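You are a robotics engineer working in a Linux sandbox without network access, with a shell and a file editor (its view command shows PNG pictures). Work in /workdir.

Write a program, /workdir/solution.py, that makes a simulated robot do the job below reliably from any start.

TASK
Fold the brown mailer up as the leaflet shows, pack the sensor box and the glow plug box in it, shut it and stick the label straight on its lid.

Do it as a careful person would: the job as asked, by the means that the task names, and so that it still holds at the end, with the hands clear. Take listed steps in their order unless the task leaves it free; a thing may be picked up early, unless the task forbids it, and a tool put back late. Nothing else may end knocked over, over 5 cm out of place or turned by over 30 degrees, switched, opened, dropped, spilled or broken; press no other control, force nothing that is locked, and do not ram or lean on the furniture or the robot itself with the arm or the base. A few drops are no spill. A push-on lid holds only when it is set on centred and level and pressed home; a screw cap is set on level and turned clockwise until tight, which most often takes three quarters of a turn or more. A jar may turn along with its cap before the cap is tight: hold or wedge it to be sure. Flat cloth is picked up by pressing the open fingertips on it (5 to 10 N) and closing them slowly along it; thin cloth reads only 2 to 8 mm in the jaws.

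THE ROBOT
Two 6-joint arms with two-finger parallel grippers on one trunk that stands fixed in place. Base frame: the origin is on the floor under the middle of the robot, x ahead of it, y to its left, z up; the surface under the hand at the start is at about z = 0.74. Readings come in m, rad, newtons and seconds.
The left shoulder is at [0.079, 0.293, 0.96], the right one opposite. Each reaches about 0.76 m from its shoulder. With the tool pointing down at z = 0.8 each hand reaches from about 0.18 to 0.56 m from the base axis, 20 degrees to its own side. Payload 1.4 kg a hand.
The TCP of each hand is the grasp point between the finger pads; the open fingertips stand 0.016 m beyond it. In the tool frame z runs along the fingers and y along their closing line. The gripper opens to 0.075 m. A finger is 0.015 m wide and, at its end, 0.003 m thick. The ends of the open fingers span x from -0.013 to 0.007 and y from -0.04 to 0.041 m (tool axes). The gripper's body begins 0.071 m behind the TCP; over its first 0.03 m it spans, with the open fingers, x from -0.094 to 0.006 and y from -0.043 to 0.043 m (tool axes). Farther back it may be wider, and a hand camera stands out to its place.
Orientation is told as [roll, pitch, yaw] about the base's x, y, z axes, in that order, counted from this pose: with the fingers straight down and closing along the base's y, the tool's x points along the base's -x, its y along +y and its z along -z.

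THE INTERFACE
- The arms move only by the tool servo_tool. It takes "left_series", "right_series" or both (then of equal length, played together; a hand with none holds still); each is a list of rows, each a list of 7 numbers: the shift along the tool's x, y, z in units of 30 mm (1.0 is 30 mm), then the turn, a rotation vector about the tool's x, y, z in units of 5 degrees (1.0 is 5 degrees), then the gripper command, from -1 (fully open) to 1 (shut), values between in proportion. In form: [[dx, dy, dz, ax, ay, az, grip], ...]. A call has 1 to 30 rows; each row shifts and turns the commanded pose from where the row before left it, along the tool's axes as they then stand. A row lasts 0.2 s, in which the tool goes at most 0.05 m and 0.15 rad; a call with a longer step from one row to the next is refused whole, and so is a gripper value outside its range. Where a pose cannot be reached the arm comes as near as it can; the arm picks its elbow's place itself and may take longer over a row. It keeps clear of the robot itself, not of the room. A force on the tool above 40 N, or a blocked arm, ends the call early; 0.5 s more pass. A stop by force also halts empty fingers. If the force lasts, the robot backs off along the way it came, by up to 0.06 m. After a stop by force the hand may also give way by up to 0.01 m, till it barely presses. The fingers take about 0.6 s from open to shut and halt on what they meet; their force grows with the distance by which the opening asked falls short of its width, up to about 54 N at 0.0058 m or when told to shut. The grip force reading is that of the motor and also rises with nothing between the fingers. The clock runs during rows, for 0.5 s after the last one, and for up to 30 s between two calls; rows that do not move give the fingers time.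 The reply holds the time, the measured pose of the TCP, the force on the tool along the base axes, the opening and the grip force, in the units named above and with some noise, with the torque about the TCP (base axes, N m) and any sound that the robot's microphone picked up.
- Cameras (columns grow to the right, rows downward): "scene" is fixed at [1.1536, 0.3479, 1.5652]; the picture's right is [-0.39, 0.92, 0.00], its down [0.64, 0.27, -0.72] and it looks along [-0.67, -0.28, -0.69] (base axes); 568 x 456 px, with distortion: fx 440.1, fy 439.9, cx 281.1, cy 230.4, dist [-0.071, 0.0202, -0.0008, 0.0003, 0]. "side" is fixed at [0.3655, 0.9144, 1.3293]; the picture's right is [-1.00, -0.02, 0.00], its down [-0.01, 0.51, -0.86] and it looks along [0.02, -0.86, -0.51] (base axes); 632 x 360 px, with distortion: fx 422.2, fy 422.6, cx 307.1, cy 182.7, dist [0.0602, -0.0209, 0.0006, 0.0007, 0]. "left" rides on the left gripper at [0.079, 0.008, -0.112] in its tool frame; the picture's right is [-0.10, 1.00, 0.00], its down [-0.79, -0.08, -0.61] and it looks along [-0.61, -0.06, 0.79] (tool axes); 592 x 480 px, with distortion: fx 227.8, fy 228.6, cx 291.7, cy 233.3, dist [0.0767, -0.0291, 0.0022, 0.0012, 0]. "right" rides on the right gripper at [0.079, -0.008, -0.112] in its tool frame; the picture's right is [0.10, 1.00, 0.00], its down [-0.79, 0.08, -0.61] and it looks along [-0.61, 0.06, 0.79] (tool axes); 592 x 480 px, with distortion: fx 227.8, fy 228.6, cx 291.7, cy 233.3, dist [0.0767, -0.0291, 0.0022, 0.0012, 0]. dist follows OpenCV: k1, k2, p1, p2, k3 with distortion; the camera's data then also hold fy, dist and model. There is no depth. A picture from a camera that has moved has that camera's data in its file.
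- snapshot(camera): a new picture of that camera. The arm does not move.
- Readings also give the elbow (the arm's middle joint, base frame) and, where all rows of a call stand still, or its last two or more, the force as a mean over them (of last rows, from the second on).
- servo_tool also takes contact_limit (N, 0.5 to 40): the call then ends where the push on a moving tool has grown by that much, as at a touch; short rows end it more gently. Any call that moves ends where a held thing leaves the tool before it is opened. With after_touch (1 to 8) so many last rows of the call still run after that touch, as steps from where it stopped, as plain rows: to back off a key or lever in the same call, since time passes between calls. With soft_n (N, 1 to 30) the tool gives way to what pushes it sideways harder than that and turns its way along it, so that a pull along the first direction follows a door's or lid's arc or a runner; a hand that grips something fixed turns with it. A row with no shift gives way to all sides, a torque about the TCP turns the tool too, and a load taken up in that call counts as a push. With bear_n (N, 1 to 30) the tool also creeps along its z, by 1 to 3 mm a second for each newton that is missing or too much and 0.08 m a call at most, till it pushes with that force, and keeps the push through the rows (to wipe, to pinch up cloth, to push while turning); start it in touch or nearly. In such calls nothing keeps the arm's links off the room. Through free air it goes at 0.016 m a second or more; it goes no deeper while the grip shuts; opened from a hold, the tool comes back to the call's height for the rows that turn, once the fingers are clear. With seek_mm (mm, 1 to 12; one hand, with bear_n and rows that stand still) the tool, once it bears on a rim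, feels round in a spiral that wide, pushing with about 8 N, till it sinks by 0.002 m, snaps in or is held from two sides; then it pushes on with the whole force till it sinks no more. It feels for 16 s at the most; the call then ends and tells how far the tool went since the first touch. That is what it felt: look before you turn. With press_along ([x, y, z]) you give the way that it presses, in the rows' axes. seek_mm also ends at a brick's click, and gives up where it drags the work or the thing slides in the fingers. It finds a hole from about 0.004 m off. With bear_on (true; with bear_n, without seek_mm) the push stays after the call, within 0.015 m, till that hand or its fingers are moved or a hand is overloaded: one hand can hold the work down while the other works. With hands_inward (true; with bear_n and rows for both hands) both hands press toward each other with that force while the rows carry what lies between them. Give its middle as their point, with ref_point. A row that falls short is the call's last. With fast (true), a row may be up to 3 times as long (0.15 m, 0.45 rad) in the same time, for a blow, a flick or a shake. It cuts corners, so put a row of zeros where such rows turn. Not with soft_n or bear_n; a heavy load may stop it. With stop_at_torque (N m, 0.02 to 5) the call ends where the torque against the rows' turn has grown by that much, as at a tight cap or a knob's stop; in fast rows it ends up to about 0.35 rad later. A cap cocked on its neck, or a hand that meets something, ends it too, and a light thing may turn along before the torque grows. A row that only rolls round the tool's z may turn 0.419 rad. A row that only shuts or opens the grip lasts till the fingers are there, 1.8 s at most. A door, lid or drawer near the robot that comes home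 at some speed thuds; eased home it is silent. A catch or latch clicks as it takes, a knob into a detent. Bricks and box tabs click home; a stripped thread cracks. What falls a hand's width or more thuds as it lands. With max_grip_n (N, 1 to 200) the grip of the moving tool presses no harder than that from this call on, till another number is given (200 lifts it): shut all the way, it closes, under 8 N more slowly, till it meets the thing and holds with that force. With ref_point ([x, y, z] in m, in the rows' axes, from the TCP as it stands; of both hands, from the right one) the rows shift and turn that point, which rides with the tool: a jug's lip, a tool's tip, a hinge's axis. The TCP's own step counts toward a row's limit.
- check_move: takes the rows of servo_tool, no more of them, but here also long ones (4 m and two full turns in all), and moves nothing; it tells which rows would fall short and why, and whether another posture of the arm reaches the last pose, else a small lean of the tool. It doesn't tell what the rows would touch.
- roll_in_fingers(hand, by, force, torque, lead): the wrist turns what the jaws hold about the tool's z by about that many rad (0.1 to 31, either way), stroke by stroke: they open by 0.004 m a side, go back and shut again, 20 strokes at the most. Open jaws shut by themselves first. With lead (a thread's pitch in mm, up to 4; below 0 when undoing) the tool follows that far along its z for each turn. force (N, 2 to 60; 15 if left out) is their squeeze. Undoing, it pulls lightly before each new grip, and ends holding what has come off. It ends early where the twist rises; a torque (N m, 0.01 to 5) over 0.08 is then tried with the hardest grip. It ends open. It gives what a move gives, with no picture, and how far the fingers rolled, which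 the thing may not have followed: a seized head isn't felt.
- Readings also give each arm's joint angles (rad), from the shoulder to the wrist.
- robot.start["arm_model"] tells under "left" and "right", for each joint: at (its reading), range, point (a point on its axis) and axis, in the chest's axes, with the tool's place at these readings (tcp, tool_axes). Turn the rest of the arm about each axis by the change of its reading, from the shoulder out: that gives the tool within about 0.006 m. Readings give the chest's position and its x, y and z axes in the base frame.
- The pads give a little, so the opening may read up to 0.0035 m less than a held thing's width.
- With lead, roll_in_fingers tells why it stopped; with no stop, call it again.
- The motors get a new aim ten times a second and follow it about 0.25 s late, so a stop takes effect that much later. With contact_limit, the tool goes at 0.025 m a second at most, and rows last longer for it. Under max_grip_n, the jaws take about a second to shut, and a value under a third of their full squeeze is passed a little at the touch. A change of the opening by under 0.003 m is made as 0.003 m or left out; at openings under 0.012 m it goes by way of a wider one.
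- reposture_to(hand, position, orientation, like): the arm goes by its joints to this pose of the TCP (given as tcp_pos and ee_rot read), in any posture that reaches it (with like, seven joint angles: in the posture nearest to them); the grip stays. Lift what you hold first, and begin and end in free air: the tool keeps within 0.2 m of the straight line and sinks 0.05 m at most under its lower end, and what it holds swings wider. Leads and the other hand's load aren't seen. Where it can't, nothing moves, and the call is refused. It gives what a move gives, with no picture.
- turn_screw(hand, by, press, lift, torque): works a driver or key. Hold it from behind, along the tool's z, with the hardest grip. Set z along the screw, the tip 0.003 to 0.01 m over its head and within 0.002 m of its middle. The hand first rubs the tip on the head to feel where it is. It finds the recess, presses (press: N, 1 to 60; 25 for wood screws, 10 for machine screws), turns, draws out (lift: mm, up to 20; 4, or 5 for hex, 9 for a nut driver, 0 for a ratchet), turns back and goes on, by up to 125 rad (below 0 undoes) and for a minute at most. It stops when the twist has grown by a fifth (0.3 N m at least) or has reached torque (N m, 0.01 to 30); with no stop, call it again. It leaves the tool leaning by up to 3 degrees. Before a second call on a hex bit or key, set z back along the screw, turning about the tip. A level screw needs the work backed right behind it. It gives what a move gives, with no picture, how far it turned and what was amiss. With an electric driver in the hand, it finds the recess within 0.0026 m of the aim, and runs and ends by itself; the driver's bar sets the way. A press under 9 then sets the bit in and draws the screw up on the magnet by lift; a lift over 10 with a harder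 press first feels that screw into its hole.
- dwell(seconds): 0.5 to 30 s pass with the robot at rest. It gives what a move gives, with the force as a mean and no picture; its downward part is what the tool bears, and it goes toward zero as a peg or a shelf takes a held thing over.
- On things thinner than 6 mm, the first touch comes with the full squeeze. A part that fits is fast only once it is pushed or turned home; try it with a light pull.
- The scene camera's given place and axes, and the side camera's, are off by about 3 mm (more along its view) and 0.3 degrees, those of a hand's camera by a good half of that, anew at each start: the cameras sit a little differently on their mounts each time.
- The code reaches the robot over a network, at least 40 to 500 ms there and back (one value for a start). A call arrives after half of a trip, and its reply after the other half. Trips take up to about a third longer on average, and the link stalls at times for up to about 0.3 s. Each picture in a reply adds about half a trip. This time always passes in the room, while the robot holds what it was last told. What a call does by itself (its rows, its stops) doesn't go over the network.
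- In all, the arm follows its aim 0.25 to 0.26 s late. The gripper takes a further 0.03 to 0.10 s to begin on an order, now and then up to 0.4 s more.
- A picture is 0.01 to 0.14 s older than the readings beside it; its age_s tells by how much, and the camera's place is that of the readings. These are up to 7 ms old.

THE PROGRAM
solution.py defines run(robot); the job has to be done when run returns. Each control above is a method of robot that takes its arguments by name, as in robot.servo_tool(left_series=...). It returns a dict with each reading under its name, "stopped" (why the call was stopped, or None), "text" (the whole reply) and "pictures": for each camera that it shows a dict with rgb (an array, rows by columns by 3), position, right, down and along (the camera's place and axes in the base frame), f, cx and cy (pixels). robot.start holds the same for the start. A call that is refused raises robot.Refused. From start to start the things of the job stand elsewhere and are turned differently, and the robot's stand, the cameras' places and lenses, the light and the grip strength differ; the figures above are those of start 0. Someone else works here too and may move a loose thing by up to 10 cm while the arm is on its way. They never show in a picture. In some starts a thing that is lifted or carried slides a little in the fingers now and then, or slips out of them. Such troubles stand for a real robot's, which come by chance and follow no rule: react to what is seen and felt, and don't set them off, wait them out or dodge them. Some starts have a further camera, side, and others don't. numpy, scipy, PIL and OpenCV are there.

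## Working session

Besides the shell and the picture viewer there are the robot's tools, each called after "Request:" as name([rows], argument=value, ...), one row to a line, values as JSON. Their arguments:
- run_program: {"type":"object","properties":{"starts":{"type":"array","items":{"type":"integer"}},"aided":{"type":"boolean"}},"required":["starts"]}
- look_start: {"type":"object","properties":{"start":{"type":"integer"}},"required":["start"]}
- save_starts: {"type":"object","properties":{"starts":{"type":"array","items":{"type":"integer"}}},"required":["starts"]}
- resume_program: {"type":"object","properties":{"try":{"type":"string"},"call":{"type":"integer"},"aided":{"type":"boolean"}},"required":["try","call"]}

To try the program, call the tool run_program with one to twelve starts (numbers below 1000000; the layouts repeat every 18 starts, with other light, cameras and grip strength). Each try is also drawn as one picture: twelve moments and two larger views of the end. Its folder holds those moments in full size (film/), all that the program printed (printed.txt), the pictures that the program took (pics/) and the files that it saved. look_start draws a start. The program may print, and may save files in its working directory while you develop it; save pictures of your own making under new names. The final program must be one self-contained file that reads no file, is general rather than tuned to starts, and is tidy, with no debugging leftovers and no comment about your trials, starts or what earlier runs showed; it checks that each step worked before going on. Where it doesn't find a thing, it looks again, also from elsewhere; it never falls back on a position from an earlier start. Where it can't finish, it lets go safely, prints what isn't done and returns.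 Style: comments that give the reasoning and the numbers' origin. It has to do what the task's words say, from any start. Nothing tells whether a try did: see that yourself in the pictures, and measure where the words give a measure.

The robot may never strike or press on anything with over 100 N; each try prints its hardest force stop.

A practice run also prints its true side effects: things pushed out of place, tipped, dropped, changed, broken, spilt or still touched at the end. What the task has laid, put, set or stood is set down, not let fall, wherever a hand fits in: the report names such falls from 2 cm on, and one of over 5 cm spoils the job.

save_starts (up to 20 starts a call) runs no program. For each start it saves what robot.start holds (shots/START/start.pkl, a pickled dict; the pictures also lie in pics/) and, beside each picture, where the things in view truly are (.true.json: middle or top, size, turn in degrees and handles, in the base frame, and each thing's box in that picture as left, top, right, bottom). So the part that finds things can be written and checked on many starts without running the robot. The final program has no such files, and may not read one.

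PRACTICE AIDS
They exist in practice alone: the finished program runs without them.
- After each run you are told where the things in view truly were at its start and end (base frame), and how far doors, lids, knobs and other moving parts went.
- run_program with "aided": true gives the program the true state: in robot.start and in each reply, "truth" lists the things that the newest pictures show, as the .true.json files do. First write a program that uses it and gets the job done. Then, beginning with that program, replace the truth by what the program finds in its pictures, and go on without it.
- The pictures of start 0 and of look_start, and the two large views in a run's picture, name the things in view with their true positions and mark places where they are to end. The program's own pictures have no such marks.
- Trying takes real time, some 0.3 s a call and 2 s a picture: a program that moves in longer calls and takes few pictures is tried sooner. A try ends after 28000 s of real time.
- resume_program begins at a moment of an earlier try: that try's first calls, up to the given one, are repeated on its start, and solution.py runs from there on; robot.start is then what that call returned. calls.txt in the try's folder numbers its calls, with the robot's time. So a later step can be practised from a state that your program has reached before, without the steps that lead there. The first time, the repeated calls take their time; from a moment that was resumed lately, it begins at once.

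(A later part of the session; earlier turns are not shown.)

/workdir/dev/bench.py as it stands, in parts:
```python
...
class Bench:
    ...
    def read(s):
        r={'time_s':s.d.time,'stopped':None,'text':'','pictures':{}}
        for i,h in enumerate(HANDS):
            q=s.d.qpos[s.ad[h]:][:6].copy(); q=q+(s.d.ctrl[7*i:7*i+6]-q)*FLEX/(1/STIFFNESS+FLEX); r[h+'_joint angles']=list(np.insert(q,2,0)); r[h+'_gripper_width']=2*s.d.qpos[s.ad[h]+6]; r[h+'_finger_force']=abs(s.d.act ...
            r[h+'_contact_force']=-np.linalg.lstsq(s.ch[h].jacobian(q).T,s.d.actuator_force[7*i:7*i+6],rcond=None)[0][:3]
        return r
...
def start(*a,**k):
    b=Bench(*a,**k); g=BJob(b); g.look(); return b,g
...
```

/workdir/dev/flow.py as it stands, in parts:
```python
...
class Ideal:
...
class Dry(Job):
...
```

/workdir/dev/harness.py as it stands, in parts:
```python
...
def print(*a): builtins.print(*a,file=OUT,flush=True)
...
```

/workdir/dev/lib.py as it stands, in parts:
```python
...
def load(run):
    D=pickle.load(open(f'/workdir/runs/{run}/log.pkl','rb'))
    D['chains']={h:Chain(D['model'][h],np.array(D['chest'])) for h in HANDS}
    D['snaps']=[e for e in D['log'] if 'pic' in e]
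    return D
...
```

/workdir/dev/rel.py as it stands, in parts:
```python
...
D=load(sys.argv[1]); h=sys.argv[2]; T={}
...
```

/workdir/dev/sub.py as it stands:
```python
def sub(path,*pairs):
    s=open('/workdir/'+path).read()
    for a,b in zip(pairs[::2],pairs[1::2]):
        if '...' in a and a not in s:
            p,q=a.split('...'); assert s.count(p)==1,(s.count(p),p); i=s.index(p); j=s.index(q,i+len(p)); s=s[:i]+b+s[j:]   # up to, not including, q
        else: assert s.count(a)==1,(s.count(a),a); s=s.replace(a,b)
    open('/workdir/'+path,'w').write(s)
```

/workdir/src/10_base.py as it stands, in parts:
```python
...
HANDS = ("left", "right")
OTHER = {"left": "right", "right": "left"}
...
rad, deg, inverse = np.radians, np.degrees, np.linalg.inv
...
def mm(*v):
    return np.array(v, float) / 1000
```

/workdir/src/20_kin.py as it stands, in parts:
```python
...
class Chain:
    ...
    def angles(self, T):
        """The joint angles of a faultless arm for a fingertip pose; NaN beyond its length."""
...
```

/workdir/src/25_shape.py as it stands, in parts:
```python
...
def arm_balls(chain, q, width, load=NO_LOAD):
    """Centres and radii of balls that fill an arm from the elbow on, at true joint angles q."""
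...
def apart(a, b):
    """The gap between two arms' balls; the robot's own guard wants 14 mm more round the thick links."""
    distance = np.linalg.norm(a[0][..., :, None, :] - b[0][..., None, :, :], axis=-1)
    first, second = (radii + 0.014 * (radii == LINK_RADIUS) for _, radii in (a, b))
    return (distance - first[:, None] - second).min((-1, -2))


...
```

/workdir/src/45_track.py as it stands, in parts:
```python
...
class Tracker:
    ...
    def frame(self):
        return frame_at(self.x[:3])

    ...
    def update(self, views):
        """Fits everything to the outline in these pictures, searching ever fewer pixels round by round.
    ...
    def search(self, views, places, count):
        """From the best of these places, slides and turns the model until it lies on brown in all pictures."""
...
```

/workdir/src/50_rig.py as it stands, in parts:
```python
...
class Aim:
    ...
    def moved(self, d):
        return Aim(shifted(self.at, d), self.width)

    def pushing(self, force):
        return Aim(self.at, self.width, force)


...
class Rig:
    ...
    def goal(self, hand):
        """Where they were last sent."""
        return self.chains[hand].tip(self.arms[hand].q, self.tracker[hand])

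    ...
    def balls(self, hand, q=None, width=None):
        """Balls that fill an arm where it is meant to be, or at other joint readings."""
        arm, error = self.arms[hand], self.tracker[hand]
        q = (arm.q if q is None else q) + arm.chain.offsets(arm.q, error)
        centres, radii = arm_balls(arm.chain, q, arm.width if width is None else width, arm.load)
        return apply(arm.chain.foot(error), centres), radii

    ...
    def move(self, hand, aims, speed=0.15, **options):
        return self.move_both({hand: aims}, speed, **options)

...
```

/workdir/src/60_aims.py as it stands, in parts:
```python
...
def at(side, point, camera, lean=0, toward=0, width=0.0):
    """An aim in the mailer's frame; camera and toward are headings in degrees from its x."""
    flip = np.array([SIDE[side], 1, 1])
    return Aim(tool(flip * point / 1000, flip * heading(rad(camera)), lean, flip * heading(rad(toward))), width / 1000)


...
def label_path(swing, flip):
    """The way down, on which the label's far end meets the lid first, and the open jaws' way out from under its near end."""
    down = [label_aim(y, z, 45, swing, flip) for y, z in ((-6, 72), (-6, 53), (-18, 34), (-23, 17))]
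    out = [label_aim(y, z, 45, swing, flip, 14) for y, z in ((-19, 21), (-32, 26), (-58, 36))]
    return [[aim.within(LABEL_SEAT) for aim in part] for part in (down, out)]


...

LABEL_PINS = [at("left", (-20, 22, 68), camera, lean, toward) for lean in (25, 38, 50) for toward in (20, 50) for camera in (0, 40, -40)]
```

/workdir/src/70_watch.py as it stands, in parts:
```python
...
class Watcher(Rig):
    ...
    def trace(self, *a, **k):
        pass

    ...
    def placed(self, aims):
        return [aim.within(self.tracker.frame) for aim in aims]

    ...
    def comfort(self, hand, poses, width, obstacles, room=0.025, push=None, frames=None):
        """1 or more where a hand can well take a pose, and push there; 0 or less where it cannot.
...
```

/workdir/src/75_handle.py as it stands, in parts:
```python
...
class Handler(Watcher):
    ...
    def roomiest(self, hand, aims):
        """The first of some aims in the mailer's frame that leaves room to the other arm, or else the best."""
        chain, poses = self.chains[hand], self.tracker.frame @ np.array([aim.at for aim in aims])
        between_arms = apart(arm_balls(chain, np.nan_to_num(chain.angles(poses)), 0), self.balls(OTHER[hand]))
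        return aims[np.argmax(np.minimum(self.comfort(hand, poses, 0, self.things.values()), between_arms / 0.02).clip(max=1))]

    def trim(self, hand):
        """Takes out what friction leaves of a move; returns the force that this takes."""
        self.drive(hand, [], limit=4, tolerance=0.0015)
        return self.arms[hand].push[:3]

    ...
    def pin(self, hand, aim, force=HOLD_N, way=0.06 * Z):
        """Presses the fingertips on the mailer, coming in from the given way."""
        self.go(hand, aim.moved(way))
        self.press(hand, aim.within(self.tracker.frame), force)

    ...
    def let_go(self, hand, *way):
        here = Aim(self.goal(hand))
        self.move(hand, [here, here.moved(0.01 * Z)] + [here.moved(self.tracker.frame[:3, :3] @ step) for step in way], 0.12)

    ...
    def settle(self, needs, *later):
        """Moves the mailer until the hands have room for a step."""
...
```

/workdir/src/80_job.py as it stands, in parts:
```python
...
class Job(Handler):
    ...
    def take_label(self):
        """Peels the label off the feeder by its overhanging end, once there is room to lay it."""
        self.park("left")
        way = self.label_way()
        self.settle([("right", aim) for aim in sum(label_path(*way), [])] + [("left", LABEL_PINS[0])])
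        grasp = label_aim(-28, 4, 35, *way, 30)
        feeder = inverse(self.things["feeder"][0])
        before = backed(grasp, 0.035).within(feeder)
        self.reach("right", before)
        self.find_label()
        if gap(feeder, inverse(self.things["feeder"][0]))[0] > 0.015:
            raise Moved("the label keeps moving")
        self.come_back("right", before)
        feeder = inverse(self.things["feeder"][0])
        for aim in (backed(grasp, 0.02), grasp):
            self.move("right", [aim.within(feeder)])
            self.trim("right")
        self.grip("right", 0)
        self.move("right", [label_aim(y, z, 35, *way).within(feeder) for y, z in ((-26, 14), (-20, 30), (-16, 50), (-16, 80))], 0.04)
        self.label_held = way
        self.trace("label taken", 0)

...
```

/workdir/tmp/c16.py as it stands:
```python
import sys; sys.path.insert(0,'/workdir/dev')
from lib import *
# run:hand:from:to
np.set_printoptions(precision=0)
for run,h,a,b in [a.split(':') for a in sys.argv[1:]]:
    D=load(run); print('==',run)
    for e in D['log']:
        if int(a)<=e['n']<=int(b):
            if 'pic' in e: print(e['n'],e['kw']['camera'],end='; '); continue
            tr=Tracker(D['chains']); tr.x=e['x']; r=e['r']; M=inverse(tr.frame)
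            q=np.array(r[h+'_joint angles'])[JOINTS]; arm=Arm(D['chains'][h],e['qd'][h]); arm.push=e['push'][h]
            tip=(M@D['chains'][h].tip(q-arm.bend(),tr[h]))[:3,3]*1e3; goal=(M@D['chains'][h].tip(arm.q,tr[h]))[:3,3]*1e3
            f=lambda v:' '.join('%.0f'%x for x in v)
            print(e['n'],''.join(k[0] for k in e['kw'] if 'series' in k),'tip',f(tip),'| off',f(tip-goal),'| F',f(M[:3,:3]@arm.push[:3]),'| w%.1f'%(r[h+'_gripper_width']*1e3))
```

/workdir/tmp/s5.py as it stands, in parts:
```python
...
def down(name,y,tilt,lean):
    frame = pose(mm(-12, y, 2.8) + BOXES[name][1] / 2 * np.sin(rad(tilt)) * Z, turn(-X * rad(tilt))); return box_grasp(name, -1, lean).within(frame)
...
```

```bash
cd /workdir && cat > tmp/c61.py <<'E'
import sys,glob; sys.path.insert(0,'/workdir/dev')
sys.argv=sys.argv[:1]
from flow import *
np.set_printoptions(precision=2,suppress=True,linewidth=200)
OPT=[(p,camera,lean,toward) for p in ((-20,22,68),(-5,26,68)) for lean in (10,25,38,50) for toward in (-10,20,50,80) for camera in (0,40,80,-40,120)]
EXT=[at('left',*o) for o in OPT]
for d in sorted(glob.glob('/workdir/runs/08[04]_*')+glob.glob('/workdir/runs/073_*')):
    RUN=d.split('/')[-1]; D=load(RUN)
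    t=open(d+'/full.txt').read()
    import re
    m=re.search(r'\[(\d+) t=\d+\] label taken',t)
    if not m: continue
    n=int(m.group(1)); ck=max((c for k,c in D['ckpt'].items() if c['n']<n),key=lambda c:c['n'])
    if not os.path.exists(f"/workdir/shots/{RUN[9:]}"): os.makedirs(f"/workdir/shots/{RUN[9:]}"); pickle.dump(D["start"],open(f"/workdir/shots/{RUN[9:]}/start.pkl","wb"))
    r=Ideal(int(RUN[9:])); g=r.g=Dry(r); g.__dict__.update(ck['extra']); g.tracker.locked=ck['locked']
    L=[e for e in D['log'] if e['n']>n and e['name']=='servo_tool']
    i=next((i for i,e in enumerate(L) if 'left_series' in e['kw']))
    e=L[i-1] if '153' not in RUN or '084' not in RUN else next(e for e in L if e['n']==947)
    g.tracker.x=e['x'].copy(); g.reading=e['r']
    for h in HANDS: g.arms[h].q=e['qd'][h]
    g.arms['right'].width=0
    chain=g.chains['left']
    def sc(A):
        s=[]
        for dd in (mm(0,0,0),mm(-15,0,35)):
            poses=g.tracker.frame@np.array([a.moved(dd).at for a in A])
            s+=[g.comfort('left',poses,0,g.things.values()),apart(arm_balls(chain,np.nan_to_num(chain.angles(poses)),0),g.balls('right'))/0.02]
        return np.array(s)
    a=sc(LABEL_PINS); b=sc(EXT); j=np.argmax(a.min(0)); k=np.argmax(b.min(0)); k1=np.argmax(b.min(0)[:80])
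    R=(inverse(g.tracker.frame)@g.goal('right'))[:3,:3]
    print(RUN,g.tracker['mailer'][:3]*[1e3,1e3,57.3],'Rx',R[:,0],j,a[:,j],'|',OPT[k1][1:],'%.2f'%b.min(0)[k1],'|',OPT[k],'%.2f'%b.min(0)[k])
E
OMP_NUM_THREADS=1 python3 tmp/c61.py
```

```text
073_start114 [390.56  70.57 -34.06] Rx [-1. -0.  0.] 9 [2.66 2.17 2.65 2.3 ] | (0, 38, 50) 2.17 | ((-5, 26, 68), 0, 38, 50) 2.50
073_start119 [350.88  27.36 286.37] Rx [-0.28 -0.96 -0.  ] 6 [ 2.79 14.08  2.68 14.24] | (0, 25, -10) 2.81 | ((-5, 26, 68), 0, 25, -10) 2.83
073_start128 [373.85  17.12 -58.64] Rx [-0.87 -0.35  0.35] 14 [2.55 2.12 2.51 2.26] | (-40, 50, 20) 2.12 | ((-5, 26, 68), 0, 50, 20) 2.52
073_start130 [369.36  47.51 -51.33] Rx [-0.87 -0.35  0.35] 9 [2.24 2.19 2.17 2.34] | (0, 38, 50) 2.17 | ((-5, 26, 68), -40, 38, 20) 2.44
073_start132 [406.02 -44.01 -45.08] Rx [-0.71 -0.71 -0.  ] 12 [ 2.97 12.71  3.06 12.58] | (0, 50, 20) 2.97 | ((-5, 26, 68), -40, 50, 20) 2.98
073_start133 [346.   -20.05 -84.81] Rx [ 1.  0. -0.] 8 [2.03 2.03 2.03 2.27] | (-40, 38, 20) 2.03 | ((-5, 26, 68), -40, 38, 20) 2.09
073_start135 [ 379.02   60.03 -104.88] Rx [1. 0. 0.] 0 [1.47 1.12 1.13 1.61] | (0, 25, 20) 1.12 | ((-5, 26, 68), -40, 38, -10) 1.12
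073_start136 [406.12  17.12 -46.92] Rx [-1.  0.  0.] 16 [2.13 2.26 2.12 2.34] | (40, 50, 50) 2.12 | ((-5, 26, 68), 0, 50, 20) 2.45
073_start138 [389.26   7.97 -52.79] Rx [-0.6 -0.8 -0. ] 7 [ 3.02 13.69  3.06 13.6 ] | (40, 38, 20) 3.02 | ((-20, 22, 68), 40, 38, 20) 3.02
073_start140 [ 371.68   61.77 -104.66] Rx [ 1.  0. -0.] 0 [1.67 1.24 1.32 1.6 ] | (0, 25, 20) 1.24 | ((-5, 26, 68), 0, 25, 20) 1.27
073_start141 [392.7   65.02 -42.32] Rx [-0.87 -0.35  0.35] 9 [2.34 2.19 2.32 2.35] | (0, 38, 50) 2.19 | ((-5, 26, 68), -40, 38, 20) 2.44
080_start133 [343.83 -23.48 -89.46] Rx [ 1.  0. -0.] 12 [2.01 2.08 1.99 2.01] | (0, 50, 20) 1.99 | ((-5, 26, 68), 0, 38, 20) 2.00
080_start143 [368.71  13.35 -53.73] Rx [-0.87 -0.35  0.35] 14 [2.71 2.12 2.67 2.26] | (-40, 50, 20) 2.12 | ((-5, 26, 68), -40, 50, 20) 2.49
080_start144 [ 372.96   59.48 -104.86] Rx [ 1. -0.  0.] 0 [1.67 1.17 1.33 1.61] | (0, 25, 20) 1.17 | ((-5, 26, 68), 0, 25, 20) 1.27
080_start145 [373.12  39.05 -99.31] Rx [ 0.97 -0.18  0.18] 12 [1.56 1.06 1.16 1.47] | (0, 50, 20) 1.06 | ((-5, 26, 68), 0, 38, 20) 1.22
080_start146 [371.26  13.26 -58.43] Rx [-0.87 -0.35  0.35] 14 [2.57 2.11 2.53 2.25] | (-40, 50, 20) 2.11 | ((-5, 26, 68), 0, 50, 20) 2.51
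080_start157 [403.03  28.42 -38.35] Rx [-1. -0. -0.] 16 [2.22 2.26 2.21 2.34] | (40, 50, 50) 2.21 | ((-5, 26, 68), -40, 38, 20) 2.37
080_start158 [340.3  -11.3  -82.74] Rx [ 1. -0.  0.] 14 [2.1  2.12 2.08 2.28] | (-40, 50, 20) 2.08 | ((-5, 26, 68), -40, 38, 20) 2.26
084_start129 [378.03  11.97 -80.17] Rx [-0.17 -0.99 -0.  ] 6 [ 2.18 13.27  2.17 13.39] | (0, 38, -10) 3.07 | ((-20, 22, 68), 0, 38, -10) 3.07
084_start142 [374.98  39.51 -62.43] Rx [-0.46 -0.89 -0.  ] 6 [ 2.89 14.94  2.9  15.09] | (40, 25, -10) 2.94 | ((-20, 22, 68), 40, 25, -10) 2.94
084_start147 [388.19  10.02 -78.97] Rx [-0.19 -0.98  0.  ] 12 [ 2.15 14.33  2.12 14.44] | (0, 38, -10) 2.98 | ((-5, 26, 68), 0, 38, -10) 3.06
084_start148 [357.22  42.31 -48.17] Rx [-0.87 -0.35  0.35] 9 [2.49 2.19 2.46 2.35] | (0, 38, 50) 2.19 | ((-5, 26, 68), 0, 38, 50) 2.46
084_start150 [361.    47.21 -32.43] Rx [-1. -0.  0.] 16 [2.28 2.26 2.27 2.34] | (40, 50, 50) 2.26 | ((-5, 26, 68), 0, 38, 50) 2.50
084_start151 [347.48 -21.67 -85.61] Rx [ 1. -0. -0.] 12 [2.07 2.08 2.04 2.01] | (0, 50, 20) 2.01 | ((-5, 26, 68), -40, 38, 20) 2.03
084_start153 [ 403.     37.13 -109.5 ] Rx [ 1. -0.  0.] 6 [0.72 0.05 0.34 0.71] | (-40, 38, -10) 0.88 | ((-5, 26, 68), -40, 38, -10) 1.12
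084_start155 [385.86  14.92 283.25] Rx [-0.23 -0.97 -0.  ] 6 [ 2.22 13.5   2.21 13.67] | (0, 38, -10) 3.07 | ((-20, 22, 68), 0, 38, -10) 3.07
084_start156 [389.86   6.03 -53.17] Rx [-0.6 -0.8  0. ] 7 [ 3.   13.59  3.04 13.51] | (0, 38, -10) 3.01 | ((-5, 26, 68), 40, 38, 20) 3.03
084_start159 [417.39   9.56 -59.36] Rx [-0.87 -0.35  0.35] 14 [2.45 2.12 2.42 2.26] | (-40, 50, 20) 2.12 | ((-5, 26, 68), 0, 50, 20) 2.46
084_start172 [397.49  13.19 -45.83] Rx [-1.  0.  0.] 16 [2.16 2.26 2.15 2.34] | (40, 50, 50) 2.15 | ((-5, 26, 68), 0, 50, 20) 2.45
084_start176 [350.84  -2.83 -85.34] Rx [ 1. -0.  0.] 14 [2.04 2.11 2.02 2.27] | (-40, 50, 20) 2.02 | ((-5, 26, 68), -40, 38, 20) 2.05
```

```bash
cd /workdir && sed -n '/== laying/,$p' runs/084_start129/full.txt | cut -c1-200; n=$(grep 'label taken' runs/084_start129/full.txt | head -1| sed 's/\[\([0-9]*\).*/\1/'); python3 tmp/c16.py 084_start129:right:$((n-8)):$((n+16))
```

```text
  == laying the label straight on the lid
  to [375.  20.] -80 room 1.30
[951 t=1493] look 0.98 (369,33,-93)  
  to [375.  20.] -80 room 1.30
[965 t=1513] look 0.99 (379,12,-80)  
[969 t=1522] label (380,-269,-93) err (-0,-1,-1)
[977 t=1536] label taken  w3.5/0.3 | lid=91 LW=95 RW=97
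[990 t=1560] label laid  w0.0/14.4 | 
[1013 t=1591] look 0.98 lid=87 LW=90 RW=90 
[1014 t=1595] PEER right [381.5  -7.6 809. ] True
[1018 t=1595] look 0.95  
label on lid [24.  -0.6  1.8]
finished 1019 1600.9
== ckpt end call 1019 t=1601
== 084_start129
969 right; 970 r tip 260 -89 85 | off 2 -2 -4 | F 0 0 0 | w29.1
971 r tip 260 -89 86 | off 2 -2 -3 | F -2 -1 2 | w29.1
972 r tip 260 -89 86 | off 2 -2 -2 | F -3 -2 2 | w29.1
973 r tip 274 -80 75 | off 3 -5 -4 | F 0 0 0 | w29.1
974 r tip 274 -79 75 | off 2 -4 -4 | F -0 1 1 | w29.1
975 r tip 271 -75 78 | off -0 -0 -1 | F -2 1 2 | w29.1
976 r tip 271 -73 82 | off -0 2 3 | F -2 1 2 | w0.3
977 r tip 275 -64 155 | off 1 -0 0 | F 0 0 0 | w0.3
978 l tip 275 -64 155 | off 1 -0 0 | F 0 0 0 | w0.3
979 r tip 20 -9 137 | off -0 -3 -4 | F 0 0 0 | w0.3
980 right; 981 r tip 19 -8 135 | off -1 -2 -6 | F 0 0 0 | w0.3
982 r tip 21 -8 136 | off 1 -2 -5 | F 0 0 1 | w0.3
983 r tip 21 -8 138 | off 1 -2 -3 | F -0 0 2 | w0.3
984 r tip 22 -24 83 | off 2 -1 -3 | F 0 0 0 | w0.3
985 l tip 22 -24 83 | off 2 -1 -3 | F 0 0 0 | w0.3
986 left; 987 l tip 23 -24 83 | off 2 -1 -3 | F 0 0 0 | w0.3
988 l tip 23 -24 83 | off 2 -1 -3 | F 0 0 0 | w0.3
989 r tip 22 -59 101 | off 2 -1 -4 | F 0 0 0 | w14.4
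990 l tip 23 -60 101 | off 3 -2 -4 | F 0 0 0 | w14.4
991 l tip 23 -60 101 | off 3 -2 -4 | F 0 0 0 | w14.4
992 r tip 19 25 93 | off -0 -2 -5 | F 0 0 0 | w29.4
993 right; 
```

```bash
cd /workdir && grep -h 'label taken' runs/0[678]*/full.txt | sed 's/.*\/\([0-9.-]*\) |.*/\1/' | sort | uniq -c; cat > tmp/c62.py <<'E'
import sys,glob; sys.path.insert(0,'/workdir/dev')
from lib import *
from collections import Counter
for d in sorted(glob.glob('/workdir/runs/084_*')):
    RUN=d.split('/')[-1]; D=load(RUN); C=Counter()
    for e in D['log']:
        if e['name']=='servo_tool' and 'right_series' in e['kw'] and e['kw']['right_series'][-1][6]>0.999:
            w=e['r']['right_gripper_width']
            if w<0.001: C[round(w*1e4)]+=1
    print(RUN,sorted(C.items()))
E
OMP_NUM_THREADS=1 python3 tmp/c62.py
```

```text
      1 0.0
      4 0.1
     13 0.2
     25 0.3
     10 0.4
084_start129 [(0, 82), (3, 7)]
084_start142 [(0, 83), (3, 7)]
084_start147 [(0, 87), (3, 7)]
084_start148 [(0, 83), (2, 6)]
084_start150 [(0, 81), (3, 7)]
084_start151 [(0, 86), (1, 1), (3, 6)]
084_start153 [(0, 193), (4, 9)]
084_start155 [(0, 79), (3, 7)]
084_start156 [(0, 82), (3, 7)]
084_start159 [(0, 33), (4, 8), (8, 48)]
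084_start172 [(0, 82), (1, 4)]
084_start176 [(0, 85), (1, 7)]
```

```bash
cd /workdir && cat > tmp/e.py <<'E'
import sys; sys.path.insert(0,'/workdir/dev')
from sub import sub
sub('src/60_aims.py','''LABEL_PINS = [at("left", (-20, 22, 68), camera, lean, toward) for lean in (25, 38, 50) for toward in (20, 50) for camera in (0, 40, -40)]''',
'''LABEL_PINS = [at("left", (-20, 22, 68), camera, lean, toward) for lean, toward, camera in product((25, 38, 50), (20, 50, -10), (0, 40, -40))]
LABEL_PIN_WAY = mm(-15, 0, 35)''')
sub('src/75_handle.py','''    def roomiest(self, hand, aims):...    def trim(''','''    def roomiest(self, hand, aims, way):
        """The first of some aims in the mailer's frame that has room, also on the way in, or else the best."""
        chain, poses = self.chains[hand], self.tracker.frame @ np.array([aim.moved(share * way).at for aim in aims for share in (0, 1)])
        between_arms = apart(arm_balls(chain, np.nan_to_num(chain.angles(poses)), 0), self.balls(OTHER[hand]))
        score = np.minimum(self.comfort(hand, poses, 0, self.things.values()), between_arms / 0.02)
        return aims[np.argmax(score.reshape(-1, 2).min(1).clip(max=1))]

''')
sub('src/80_job.py','''        self.settle([("right", aim) for aim in sum(label_path(*way), [])] + [("left", LABEL_PINS[0])])''',
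'''        self.settle([("right", aim) for aim in sum(label_path(*way), [])] + [("left", LABEL_PINS[0].moved(LABEL_PIN_WAY))])''',
'''        self.move("right", self.placed(down[1:]), 0.04)...        self.trace("label laid"''',
'''        # With its token push, the hand counts as busy and is not told to make way for the other.
        self.move("right", self.placed([aim.pushing(-0.1 * Z) for aim in down[1:]]), 0.04)
        self.label_held = None
        # The glue may hold on to the lower finger, so the other hand pins the label while that is drawn out.
        with suppress(Failed):
            self.pin("left", self.roomiest("left", LABEL_PINS, LABEL_PIN_WAY), 8, LABEL_PIN_WAY)
        self.move("right", self.placed(out), 0.03)
        self.let_go("left", LABEL_PIN_WAY)
''')
E
python3 tmp/e.py && cat dev/x10.py && STAGES=0 python3 dev/build.py dev/x10.py 084_start153 929 && cat src/10_base.py
```

```text
def experiment(g):
    stages=g.stages()
    try:
        if RESUME:
            while not g.pending(stages[:1]): del stages[0]
        else: g.survey(); say('cal',*g.fits,text(g.tracker['mailer']),g.wrong(),'easel',place_of(inverse(g.things['easel'][0]))*[1e3,1e3,57.3]); g.fits=[]
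        if STAGES: del stages[STAGES:]
        g.work(stages)
    except Failed as e: shout('FAILED',e,[s.what for s in g.pending(stages)][:1])
    g.withdraw(); g.park_both(); shout('finished',SPY.n,SPY.last['time_s'])
resume [929]
from contextlib import suppress
from functools import partial, reduce
from itertools import dropwhile, product

import cv2
import numpy as np
from scipy.ndimage import map_coordinates
from scipy.spatial.transform import Rotation

HANDS = ("left", "right")
OTHER = {"left": "right", "right": "left"}
TABLE = 0.740                      # height of the table top, from the robot's description
X, Y, Z = np.eye(3)
DOWN = np.diag([-1.0, 1.0, -1.0])  # tool axes at roll = pitch = yaw = 0
rad, deg, inverse = np.radians, np.degrees, np.linalg.inv


class Failed(Exception):
    """A step could not be done; the text says which."""


class Blocked(Failed):
    """An arm cannot get where it has to go."""


class Moved(Failed):
    """A thing is no longer where the hand set out for."""


# ------------------------------------------------------------------ geometry

def unit(v):
    v = np.asarray(v, float)
    return v / np.maximum(np.linalg.norm(v, axis=-1, keepdims=True), 1e-12)


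def turn(w):
    """Rotation matrix of a rotation vector."""
    return cv2.Rodrigues(np.asarray(w, float))[0]


def turn_of(R):
    """Rotation vector of a rotation matrix."""
    return Rotation.from_matrix(R).as_rotvec()


def pose(p=(0, 0, 0), R=None):
    T = np.eye(4)
    T[:3, 3] = p
    if R is not None:
        T[:3, :3] = R
    return T


def about(point, w):
    """The rigid motion that turns by the rotation vector w about a point."""
    R = turn(w)
    return pose(point - R @ point, R)


def apply(T, P):
    """Points moved by a pose, or rows of points by a stack of poses."""
    return np.asarray(P, float) @ np.swapaxes(T[..., :3, :3], -1, -2) + (T[:3, 3] if T.ndim == 2 else T[:, None, :3, 3])


def shifted(T, d):
    return pose(T[:3, 3] + d, T[:3, :3])


def between(A, B, t):
    """The pose a share t of the way from A to B."""
    R = A[:3, :3] @ turn(t * turn_of(A[:3, :3].T @ B[:3, :3]))
    return pose(A[:3, 3] + t * (B[:3, 3] - A[:3, 3]), R)


def gap(A, B):
    """Distance and angle between two poses."""
    return np.linalg.norm(A[:3, 3] - B[:3, 3]), np.linalg.norm(turn_of(A[:3, :3].T @ B[:3, :3]))


def heading(a):
    return np.array([np.cos(a), np.sin(a), 0.0])


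def wrap(a, period=2 * np.pi):
    return (a + period / 2) % period - period / 2


def grid_of(*axes):
    return np.stack(np.meshgrid(*axes), -1).reshape(-1, len(axes))


def mm(*v):
    return np.array(v, float) / 1000
```

Request:
resume_program(try="084_start153", call=929, aided=true)

```text
start 153: the program ran to its end; ended at 1367 s after 51 calls; force stops 0; side effects: none; picture: runs/085_start153/film.png
truly, at the start (base frame, m): brown mailer middle [0.319, 0.133, 0.741], turned 150.0 degrees; sensor box middle [0.363, 0.41, 0.75], turned 86.0 degrees; brown mailer inside top [0.317, 0.13, 0.743], turned 150.0 degrees; glow plug box middle [0.433, 0.286, 0.749], turned 165.0 degrees; label middle [0.516, -0.295, 0.815], turned -128.0 degrees; brown mailer lid middle [0.231, -0.016, 0.741], turned to -0.0 degrees (shut 90.0, open 0.0); brown mailer back wall middle [0.275, 0.057, 0.741], turned to -0.0 degrees (shut 90.0, open 0.0); brown mailer left lid wing middle [0.323, -0.07, 0.741], turned to 0.0 degrees (shut 90.0, open 0.0); brown mailer left back ear middle [0.373, 0.001, 0.741], turned to 0.0 degrees (shut 90.0, open 0.0); brown mailer tuck flap middle [0.189, -0.087, 0.741], turned to -0.0 degrees (shut 90.0, open 0.0); brown mailer right lid wing middle [0.139, 0.038, 0.741], turned to -0.0 degrees (shut 90.0, open 0.0); brown mailer right back ear middle [0.177, 0.117, 0.741], turned to -0.0 degrees (shut 90.0, open 0.0); brown mailer left outer wall middle [0.428, 0.069, 0.741], turned to -0.0 degrees (shut 90.0, open 0.0); brown mailer right front ear middle [0.265, 0.265, 0.741], turned to -0.0 degrees (shut 90.0, open 0.0); brown mailer left wall top middle [0.46, 0.05, 0.741], turned to 0.0 degrees (shut 90.0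, open 0.0); brown mailer front wall middle [0.363, 0.208, 0.741], turned to -0.0 degrees (shut 90.0, open 0.0)
truly, at the end (base frame, m): brown mailer middle [0.409, 0.033, 0.741], turned -109.0 degrees; label middle [0.401, 0.016, 0.808], turned -110.0 degrees; brown mailer left wall top middle [0.439, 0.118, 0.809], turned to 84.7 degrees (shut 90.0, open 0.0); brown mailer left front ear middle [0.41, 0.128, 0.774], turned to 89.5 degrees (shut 90.0, open 0.0); brown mailer left outer wall middle [0.44, 0.122, 0.775], turned to 89.6 degrees (shut 90.0, open 0.0); brown mailer left inner wall middle [0.437, 0.115, 0.776], turned to 94.6 degrees (shut 90.0, open 0.0); label feeder middle [0.55, -0.321, 0.777], turned -128.0 degrees; brown mailer left lid wing middle [0.436, 0.107, 0.782], turned to 97.7 degrees (shut 90.0, open 0.0); brown mailer right wall top middle [0.379, -0.052, 0.809], turned to 83.2 degrees (shut 90.0, open 0.0); brown mailer front wall middle [0.358, 0.051, 0.775], turned to 89.3 degrees (shut 90.0, open 0.0); brown mailer tuck flap middle [0.36, 0.05, 0.774], turned to 88.2 degrees (shut 90.0, open 0.0); brown mailer right outer wall middle [0.378, -0.055, 0.775], turned to 89.6 degrees (shut 90.0, open 0.0); brown mailer lid middle [0.409, 0.033, 0.806], turned to 91.5 degrees (shut 90.0, open 0.0); brown mailer right inner wall middle [0.38, -0.048, 0.776], turned to 96.1 degrees (shut 90.0, open 0.0); brown mailer right lid wing middle [0.384, -0.042, 0.782], turned to 95.9 degrees (shut 90.0, open 0.0); brown mailer back wall middle [0.459, 0.016, 0.775], turned to 91.1 degrees (shut 90.0, open 0.0)
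truly, parts that move: brown mailer lid turns from 90 (shut) to 0 (open) degrees: -0 at the start, -22.6 to 91.5 on the way, 91.5 at the end; brown mailer back wall turns from 90 (shut) to 0 (open) degrees: -0 at the start, -0 to 147.5 on the way, 91.1 at the end; brown mailer left lid wing turns from 90 (shut) to 0 (open) degrees: 0 at the start, 0 to 164.1 on the way, 97.7 at the end; brown mailer left back ear turns from 90 (shut) to 0 (open) degrees: 0 at the start, -29.6 to 141.6 on the way, 89.5 at the end; brown mailer tuck flap turns from 90 (shut) to 0 (open) degrees: -0 at the start, -0.1 to 115 on the way, 88.2 at the end; brown mailer right lid wing turns from 90 (shut) to 0 (open) degrees: -0 at the start, -6.3 to 161.4 on the way, 95.9 at the end; brown mailer right back ear turns from 90 (shut) to 0 (open) degrees: -0 at the start, -14.4 to 141.4 on the way, 89.5 at the end; brown mailer left outer wall turns from 90 (shut) to 0 (open) degrees: -0 at the start, -0.2 to 90.4 on the way, 89.6 at the end
label on lid [19.6 -1.4 -0.9]
finished 980 1367.0
```

```bash
cd /workdir && cp -r src bak/src085 && python3 dev/build.py final && wc solution.py && ls src && awk '{ if (length($0)>140) n++; if (length($0)>120) m++; if (length($0)>mx) mx=length($0)} END {print n, m, mx}' solution.py; python3 -m pyflakes solution.py 2>&1 | head; cat src/00*.py 2>/dev/null; cat src/20_kin.py src/25_shape.py src/30_mailer.py
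```

```text
  2629  17264 139115 solution.py
10_base.py
20_kin.py
25_shape.py
30_mailer.py
40_vision.py
45_track.py
47_things.py
50_rig.py
60_aims.py
70_watch.py
75_handle.py
80_job.py
90_run.py
8 81 153
python3.13: No module named pyflakes


# ------------------------------------------------------------------ kinematics

JOINTS = [0, 1, 3, 4, 5, 6]        # the third of the seven listed joints is fixed
TIP = pose([0, 0, 0.016])          # fingertips in the tool frame; all hand poses below are of this point
LINK_KG = np.array([0, 1.2, 0.8, 0.4, 0.35, 0.8])   # rough masses, only to give the sag its shape

# What separates an arm's readings from where it truly is, with the spread expected of each term:
# joint zero errors, tilt and shift of the arm's foot, sag of joints 2 to 5 per N m of gravity
# load, and the seat of the hand camera (turn, shift).
ARM_SPREAD = np.r_[[0.012, 0.025, 0.03, 0.045, 0.03, 0.03], [0.02, 0.02, 0.001], [0.005] * 3,
                   [0.001, 0.003, 0.015, 0.015], [0.004] * 3, [0.0018] * 3]
NO_ERROR = np.zeros(len(ARM_SPREAD))


class Chain:
    """One arm as a chain of six turning joints, from robot.start["arm_model"].

    Joint angles and poses may come in stacks, so that many can be judged at once.
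    """

    def __init__(self, model, chest):
        self.at = np.array(model["at"])[JOINTS]
        self.range = np.array(model["range"])[JOINTS]
        self.point = np.array(model["point"])[JOINTS] + chest
        self.axis = unit(np.array(model["axis"])[JOINTS])
        self.skew = np.cross(np.eye(3), self.axis[:, None])
        axes = Rotation.from_matrix(np.array(model["tool_axes"]).T).as_matrix()
        self.tool = pose(np.array(model["tcp"]) + chest, axes) @ TIP
        self.rest_load = self.load(self.at)
        # With the upper arm upright and all else level and ahead, the links' lengths can be read off.
        T, points, _ = self.links(rad([0, 0, 90, 0, 90, 0]))
        self.mirror = np.array([1, np.sign(self.axis[0, 2]), 1])
        self.shoulder, self.upper, self.fore = points[1] - points[0], points[2] - points[1], points[3] - points[2]
        self.wrist = points[4, 0] - points[3, 0]
        self.hub = apply(inverse(T), points[3] + self.wrist * X)     # where the last two axes cross

    def links(self, q):
        """Fingertip pose, and a point and the direction of each joint's axis."""
        a = (q - self.at)[..., None, None]
        steps = np.zeros(q.shape + (4, 4))
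        steps[..., :3, :3] = np.eye(3) + np.sin(a) * self.skew + (1 - np.cos(a)) * (self.skew @ self.skew)
        steps[..., :3, 3] = self.point - (steps[..., :3, :3] @ self.point[..., None])[..., 0]
        steps[..., 3, 3] = 1
        for i in range(1, 6):
            steps[..., i, :, :] = steps[..., i - 1, :, :] @ steps[..., i, :, :]
        R = steps[..., :3, :3]
        points = (R @ self.point[..., None])[..., 0] + steps[..., :3, 3]
        return steps[..., 5, :, :] @ self.tool, points, (R @ self.axis[..., None])[..., 0]

    def load(self, q):
        """Gravity's torque on each joint."""
        T, points, axes = self.links(q)
        centres = np.vstack([points[1:], apply(T, [-0.044, 0, -0.135])])
        moment = np.cumsum((LINK_KG[:, None] * centres)[::-1], 0)[::-1]
        lever = moment - np.cumsum(LINK_KG[::-1])[::-1, None] * points
        return 9.8 * (axes[:, 1] * lever[:, 0] - axes[:, 0] * lever[:, 1])

    def offsets(self, q, error):
        sag = np.r_[0, error[12:16], 0] * (self.load(q) - self.rest_load)
        return error[:6] + sag

    def foot(self, error):
        return shifted(about(self.point[0], error[6:9]), error[9:12])

    def tip(self, q, error=None):
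        """Fingertip pose at joint readings q: as read, or the true one if the errors are given."""
        if error is None:
            return self.links(q)[0]
        return self.foot(error) @ self.links(q + self.offsets(q, error))[0]

    def jacobian(self, q):
        T, points, axes = self.links(q)
        return np.swapaxes(np.concatenate([np.cross(axes, T[..., None, :3, 3] - points), axes], -1), -1, -2)

    def angles(self, T):
        """The joint angles of a faultless arm for a fingertip pose; NaN beyond its length."""
        hub = (T[..., :3, :3] @ self.hub + T[..., :3, 3] - self.point[0]) * self.mirror
        x, z = T[..., :3, 0] * self.mirror, T[..., :3, 2] * self.mirror
        out = unit(hub * [1, 1, 0])
        pitch = wrap(np.arctan2(-z[..., 2], (z * out).sum(-1)) - np.pi / 2) + np.pi / 2
        r = (hub * out).sum(-1) - self.shoulder[0] - self.wrist * np.cos(pitch)
        h = hub[..., 2] - self.shoulder[2] + self.wrist * np.sin(pitch)
        a, b, c = np.linalg.norm(self.upper), np.linalg.norm(self.fore), np.hypot(r, h)
        cosine = (a * a + c * c - b * b) / (2 * a * c)
        lift = np.arctan2(r, h) - np.arccos(np.where(np.abs(cosine) < 0.995, cosine, np.nan))
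        fore = np.arctan2(a * np.cos(lift) - h, r - a * np.sin(lift)) + np.arctan2(self.fore[2], self.fore[0])
        x0 = -out * np.sin(pitch)[..., None] - Z * np.cos(pitch)[..., None]
        return np.stack([np.arctan2(hub[..., 1], hub[..., 0]), lift, fore - lift + np.pi / 2, pitch - fore,
                         np.arccos((z * np.cross(Z, out)).sum(-1)),
                         np.arctan2((np.cross(x0, x) * z).sum(-1), (x0 * x).sum(-1))], -1)

    def solve(self, T, error):
        """The joint readings at which the fingertips truly have this pose."""
        q = self.angles(inverse(self.foot(error)) @ T)
        return q - self.offsets(q - error[:6], error)

    def margin(self, q):
        """Radians left to the nearest joint end; negative for what cannot be reached."""
        return np.nan_to_num(np.minimum(q - self.range[:, 0], self.range[:, 1] - q).min(-1), nan=-1.0)


# ------------------------------------------------------------------ the robot's shape

def _hand_balls():
    """Balls (x, y, z, radius in mm, from the fingertips) that fill a hand with its fingers shut.

    The outline was measured in pictures that one hand took of the other.
    """
    balls = [(2, 0, -5, 5), (-1, 0, -17, 9), (-1, 0, -33, 12), (-20, 0, -33, 10), (-38, 0, -50, 11)]
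    balls += [(x, y, -55, 13) for x in (-1, -20) for y in (-7, 7)]                       # fingers
    balls += [(x, y, -83, 17) for x in (-80, -55, -28, -3) for y in (-31, -10, 10, 31)]  # slide plate
    balls += [(x, y, -66, 10) for x in (-86, -65) for y in (-14, 14)] + [(-82, 0, -110, 17)]
    balls += [(-44, 0, z, 31) for z in (-120, -145, -170)]                               # wrist
    balls += [(x, 0, -137, 7) for x in (0, 20, 40, 60)] + [(86, 0, -136, 19)]            # camera on its stalk
    return np.array(balls, float) / 1000


HAND_BALLS = _hand_balls()
FINGER_BALLS = 9
LINK_RADIUS = 0.034


def block(frame, low, high):
    """An obstacle: a box between two corners in a frame."""
    return inverse(frame), np.array(low, float), np.array(high, float)


BEAM = block(np.eye(4), [-0.08, -0.435, 0.807], [0.163, 0.435, 0.857])     # the cross beam that the arms stand on
TRUNK = [BEAM] + [block(pose(y * Y), [-0.05, -0.042, low], [ahead, 0.042, high])     # with each arm's foot and shoulder
                  for y in (0.3, -0.3) for ahead, low, high in ((0.1, 0.857, 0.95), (0.118, 0.95, 1.05))]
TABLE_TOP = block(np.eye(4), [-1, -1, 0], [2, 1, TABLE])
NO_LOAD = np.zeros((0, 4))


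def arm_balls(chain, q, width, load=NO_LOAD):
    """Centres and radii of balls that fill an arm from the elbow on, at true joint angles q."""
    T, points, axes = chain.links(q)
    fingers, spread = HAND_BALLS[:FINGER_BALLS], np.array([0, width / 2, 0, 0])
    hand = np.vstack([fingers + spread, fingers - spread, HAND_BALLS[FINGER_BALLS:], load])
    hub = T[..., :3, :3] @ chain.hub + T[..., :3, 3]
    elbow, wrist, out = points[..., 2, :], points[..., 3, :], unit(points[..., 4, :] - hub)
    arm = [elbow + t * (wrist - elbow) for t in np.linspace(0, 1, 9)]
    arm += [hub + out * d for d in (0, 0.03, 0.055)] + [(hub + wrist) / 2]
    return np.concatenate([apply(T, hand[:, :3]), np.stack(arm, -2)], -2), np.r_[hand[:, 3], [LINK_RADIUS] * len(arm)]


def apart(a, b):
    """The gap between two arms' balls; the robot's own guard wants 14 mm more round the thick links."""
    distance = np.linalg.norm(a[0][..., :, None, :] - b[0][..., None, :, :], axis=-1)
    first, second = (radii + 0.014 * (radii == LINK_RADIUS) for _, radii in (a, b))
    return (distance - first[:, None] - second).min((-1, -2))


def clearance(balls, blocks):
    """The gap between a set of balls and the nearest of some obstacles."""
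    least = np.ones(balls[0].shape[:-2])
    for back, low, high in blocks:
        centres = apply(back, balls[0])
        outside = np.maximum(low - centres, centres - high)
        distance = np.linalg.norm(np.maximum(outside, 0), axis=-1) + np.minimum(outside.max(-1), 0)
        least = np.minimum(least, (distance - balls[1]).min(-1))
    return least


# ------------------------------------------------------------------ the mailer's shape
# Measured on rectified pictures of the flat blank, in mm. The mailer's frame has its origin under
# the middle of the floor panel, x along the front wall to the right and y toward the lid.

CARD = 0.0028                      # thickness
SIDE_X, TOP_X, INNER_X, END_X = 93.4, 160.2, 167.1, 231.5   # creases and end of a side wall
EAR_X, EAR_END, WING_X = 90.0, 139.5, 82.0
WALL_Y, LID_Y, TUCK_Y, TUCK_END, FRONT_END = 54.0, 121.0, 225.2, 286.0, 120.3


def _panels():
    """name: (parent, point on the crease, crease axis, outline)."""
    def whole(half):
        return half + [(-x, y) for x, y in half[::-1]]

    corner = [(57 + 20 * np.cos(a), 265.8 + 20 * np.sin(a)) for a in rad([0, 22, 45, 68, 90])]
    ear = [(EAR_X, 58), (EAR_END, 59), (EAR_END, 102), (116, 117), (EAR_X, 118)]
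    panels = {
        "floor": (None, (0, 0), X, whole([(SIDE_X, -WALL_Y), (SIDE_X, WALL_Y)])),
        "front": ("floor", (0, -WALL_Y), -X,
                  whole([(0.1, -109.5), (8, -112.5), (11, -FRONT_END), (EAR_X, -FRONT_END), (EAR_X, -WALL_Y)])),
        "back": ("floor", (0, WALL_Y), X, whole([(EAR_X, WALL_Y), (EAR_X, LID_Y)])),
        "lid": ("back", (0, LID_Y), X, whole([(WING_X, LID_Y), (WING_X, TUCK_Y)])),
        "tuck": ("lid", (0, TUCK_Y), X, whole([(77, TUCK_Y)] + corner)),
    }
    sided = {
        "front ear": ("front", EAR_X, [(x, -y) for x, y in ear]),
        "back ear": ("back", EAR_X, ear),
        "wing": ("lid", WING_X, [(WING_X, 123.5), (95, 125.5), (105, 131), (120, 143.6), (EAR_END, 167.5),
                                 (EAR_END, 198), (WING_X, 219.3)]),
        "outer": ("floor", SIDE_X, [(SIDE_X, -55.2), (TOP_X, -55.2), (TOP_X, 55.2), (SIDE_X, 55.2)]),
        "top": ("outer", TOP_X, [(TOP_X, -51.5), (INNER_X, -51.3), (INNER_X, 51.3), (TOP_X, 51.5)]),
        "inner": ("top", INNER_X, [(INNER_X, -51.3), (END_X, -48), (END_X, 48), (INNER_X, 51.3)]),
    }
    for side, s in (("left", -1), ("right", 1)):
        for name, (parent, x, outline) in sided.items():
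            parent = parent if parent in panels else f"{side} {parent}"
            panels[f"{side} {name}"] = (parent, (s * x, 0), -s * Y, [(s * a, b) for a, b in outline])
    return {name: (parent, mm(*point, CARD * 500), axis, np.array(outline) / 1000)
            for name, (parent, point, axis, outline) in panels.items()}


PANELS = _panels()
NAMES = list(PANELS)
CREASES = NAMES[1:]
SIDE = {"left": -1, "right": 1}    # sign of x in the mailer's frame


def _rim(step=0.006):
    """Points along every panel's outline: panel number, place and outward normal, all unfolded."""
    owner, place, normal = [], [], []
    for k, name in enumerate(NAMES):
        outline = PANELS[name][3]
        way = np.sign(cv2.contourArea(outline.astype(np.float32), oriented=True))
        for a, b in zip(outline, np.roll(outline, -1, 0)):
            n = int(round(np.linalg.norm(b - a) / step))
            for t in (np.arange(n) + 0.5) / max(n, 1):
                owner.append(k)
                place.append([*(a + t * (b - a)), CARD / 2])
                normal.append(way * unit([b[1] - a[1], a[0] - b[0], 0]))
    return np.array(owner), np.array(place), np.array(normal)


def _blank():
    """A map of the flat blank in mm, about its origin at (300, 300): the panels' numbers, or -1."""
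    owners = np.full((600, 600), -1, np.int16)
    for k, name in enumerate(NAMES):
        cv2.fillPoly(owners, [np.round((PANELS[name][3] * 1000 + 300) * 8).astype(np.int32)], k, shift=3)
    return owners


def panel_at(P):
    return BLANK[tuple(np.round(P[:, 1::-1] * 1000 + 300).astype(int).T)]


def hangs_on(name, crease):
    return name is not None and (name == crease or hangs_on(PANELS[name][0], crease))


BLANK = _blank()
ANCESTRY = np.array([[hangs_on(name, crease) for crease in CREASES] for name in NAMES])
RIM_OWNER, RIM_PLACE, RIM_NORMAL = _rim()
RIM_BEYOND = panel_at(RIM_PLACE + 0.0018 * RIM_NORMAL)      # the panel across a crease; -1 at a cut edge
FACE_PLACE = grid_of(np.arange(-0.234, 0.24, 0.012), np.arange(-0.12, 0.29, 0.012), [CARD / 2])
FACE_PLACE = FACE_PLACE[panel_at(FACE_PLACE) >= 0]
FACE_OWNER = panel_at(FACE_PLACE)


def frame_at(place):
    """The frame on the table at x, y, yaw; for rows of them, a stack of frames."""
    place = np.asarray(place, float)
    frame = np.broadcast_to(pose(TABLE * Z), place.shape[:-1] + (4, 4)).copy()
    c, s = np.cos(place[..., 2]), np.sin(place[..., 2])
    frame[..., 0, 0], frame[..., 0, 1], frame[..., 1, 0], frame[..., 1, 1] = c, -s, s, c
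    frame[..., :2, 3] = place[..., :2]
    return frame


def place_of(frame):
    return np.r_[frame[:2, 3], np.arctan2(frame[1, 0], frame[0, 0])]


def way_between(a, b):
    """The change of x, y, yaw from one place to another, turning the short way."""
    change = np.array(b - a)
    change[..., 2] = wrap(change[..., 2])
    return change


def way_length(change):
    return np.linalg.norm(change * [1, 1, 0.12], axis=-1)


def panel_poses(state):
    """Where each panel's unfolded coordinates lie. state: x, y, yaw, then the creases' angles."""
    poses = {"floor": frame_at(state[:3])}
    for name, angle in zip(CREASES, state[3:]):
        parent, point, axis, _ = PANELS[name]
        poses[name] = poses[parent] @ about(point, axis * angle)
    return poses


def panel_blocks(state, names=NAMES):
    poses = panel_poses(state)
    return [block(poses[name], [*PANELS[name][3].min(0), 0], [*PANELS[name][3].max(0), CARD]) for name in names]


def fine_outline(name, step=0.02):
    """A panel's outline with enough points to bend with a lens's distortion."""
    outline = np.pad(PANELS[name][3], [(0, 0), (0, 1)])
    return np.vstack([np.linspace(a, b, int(np.linalg.norm(b - a) / step) + 1, endpoint=False)
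                      for a, b in zip(outline, np.roll(outline, -1, 0))])


OUTLINES = {name: fine_outline(name) for name in NAMES}

BOXES = {"glow plug box": mm(115, 30, 19), "sensor box": mm(75, 42, 21)}
```

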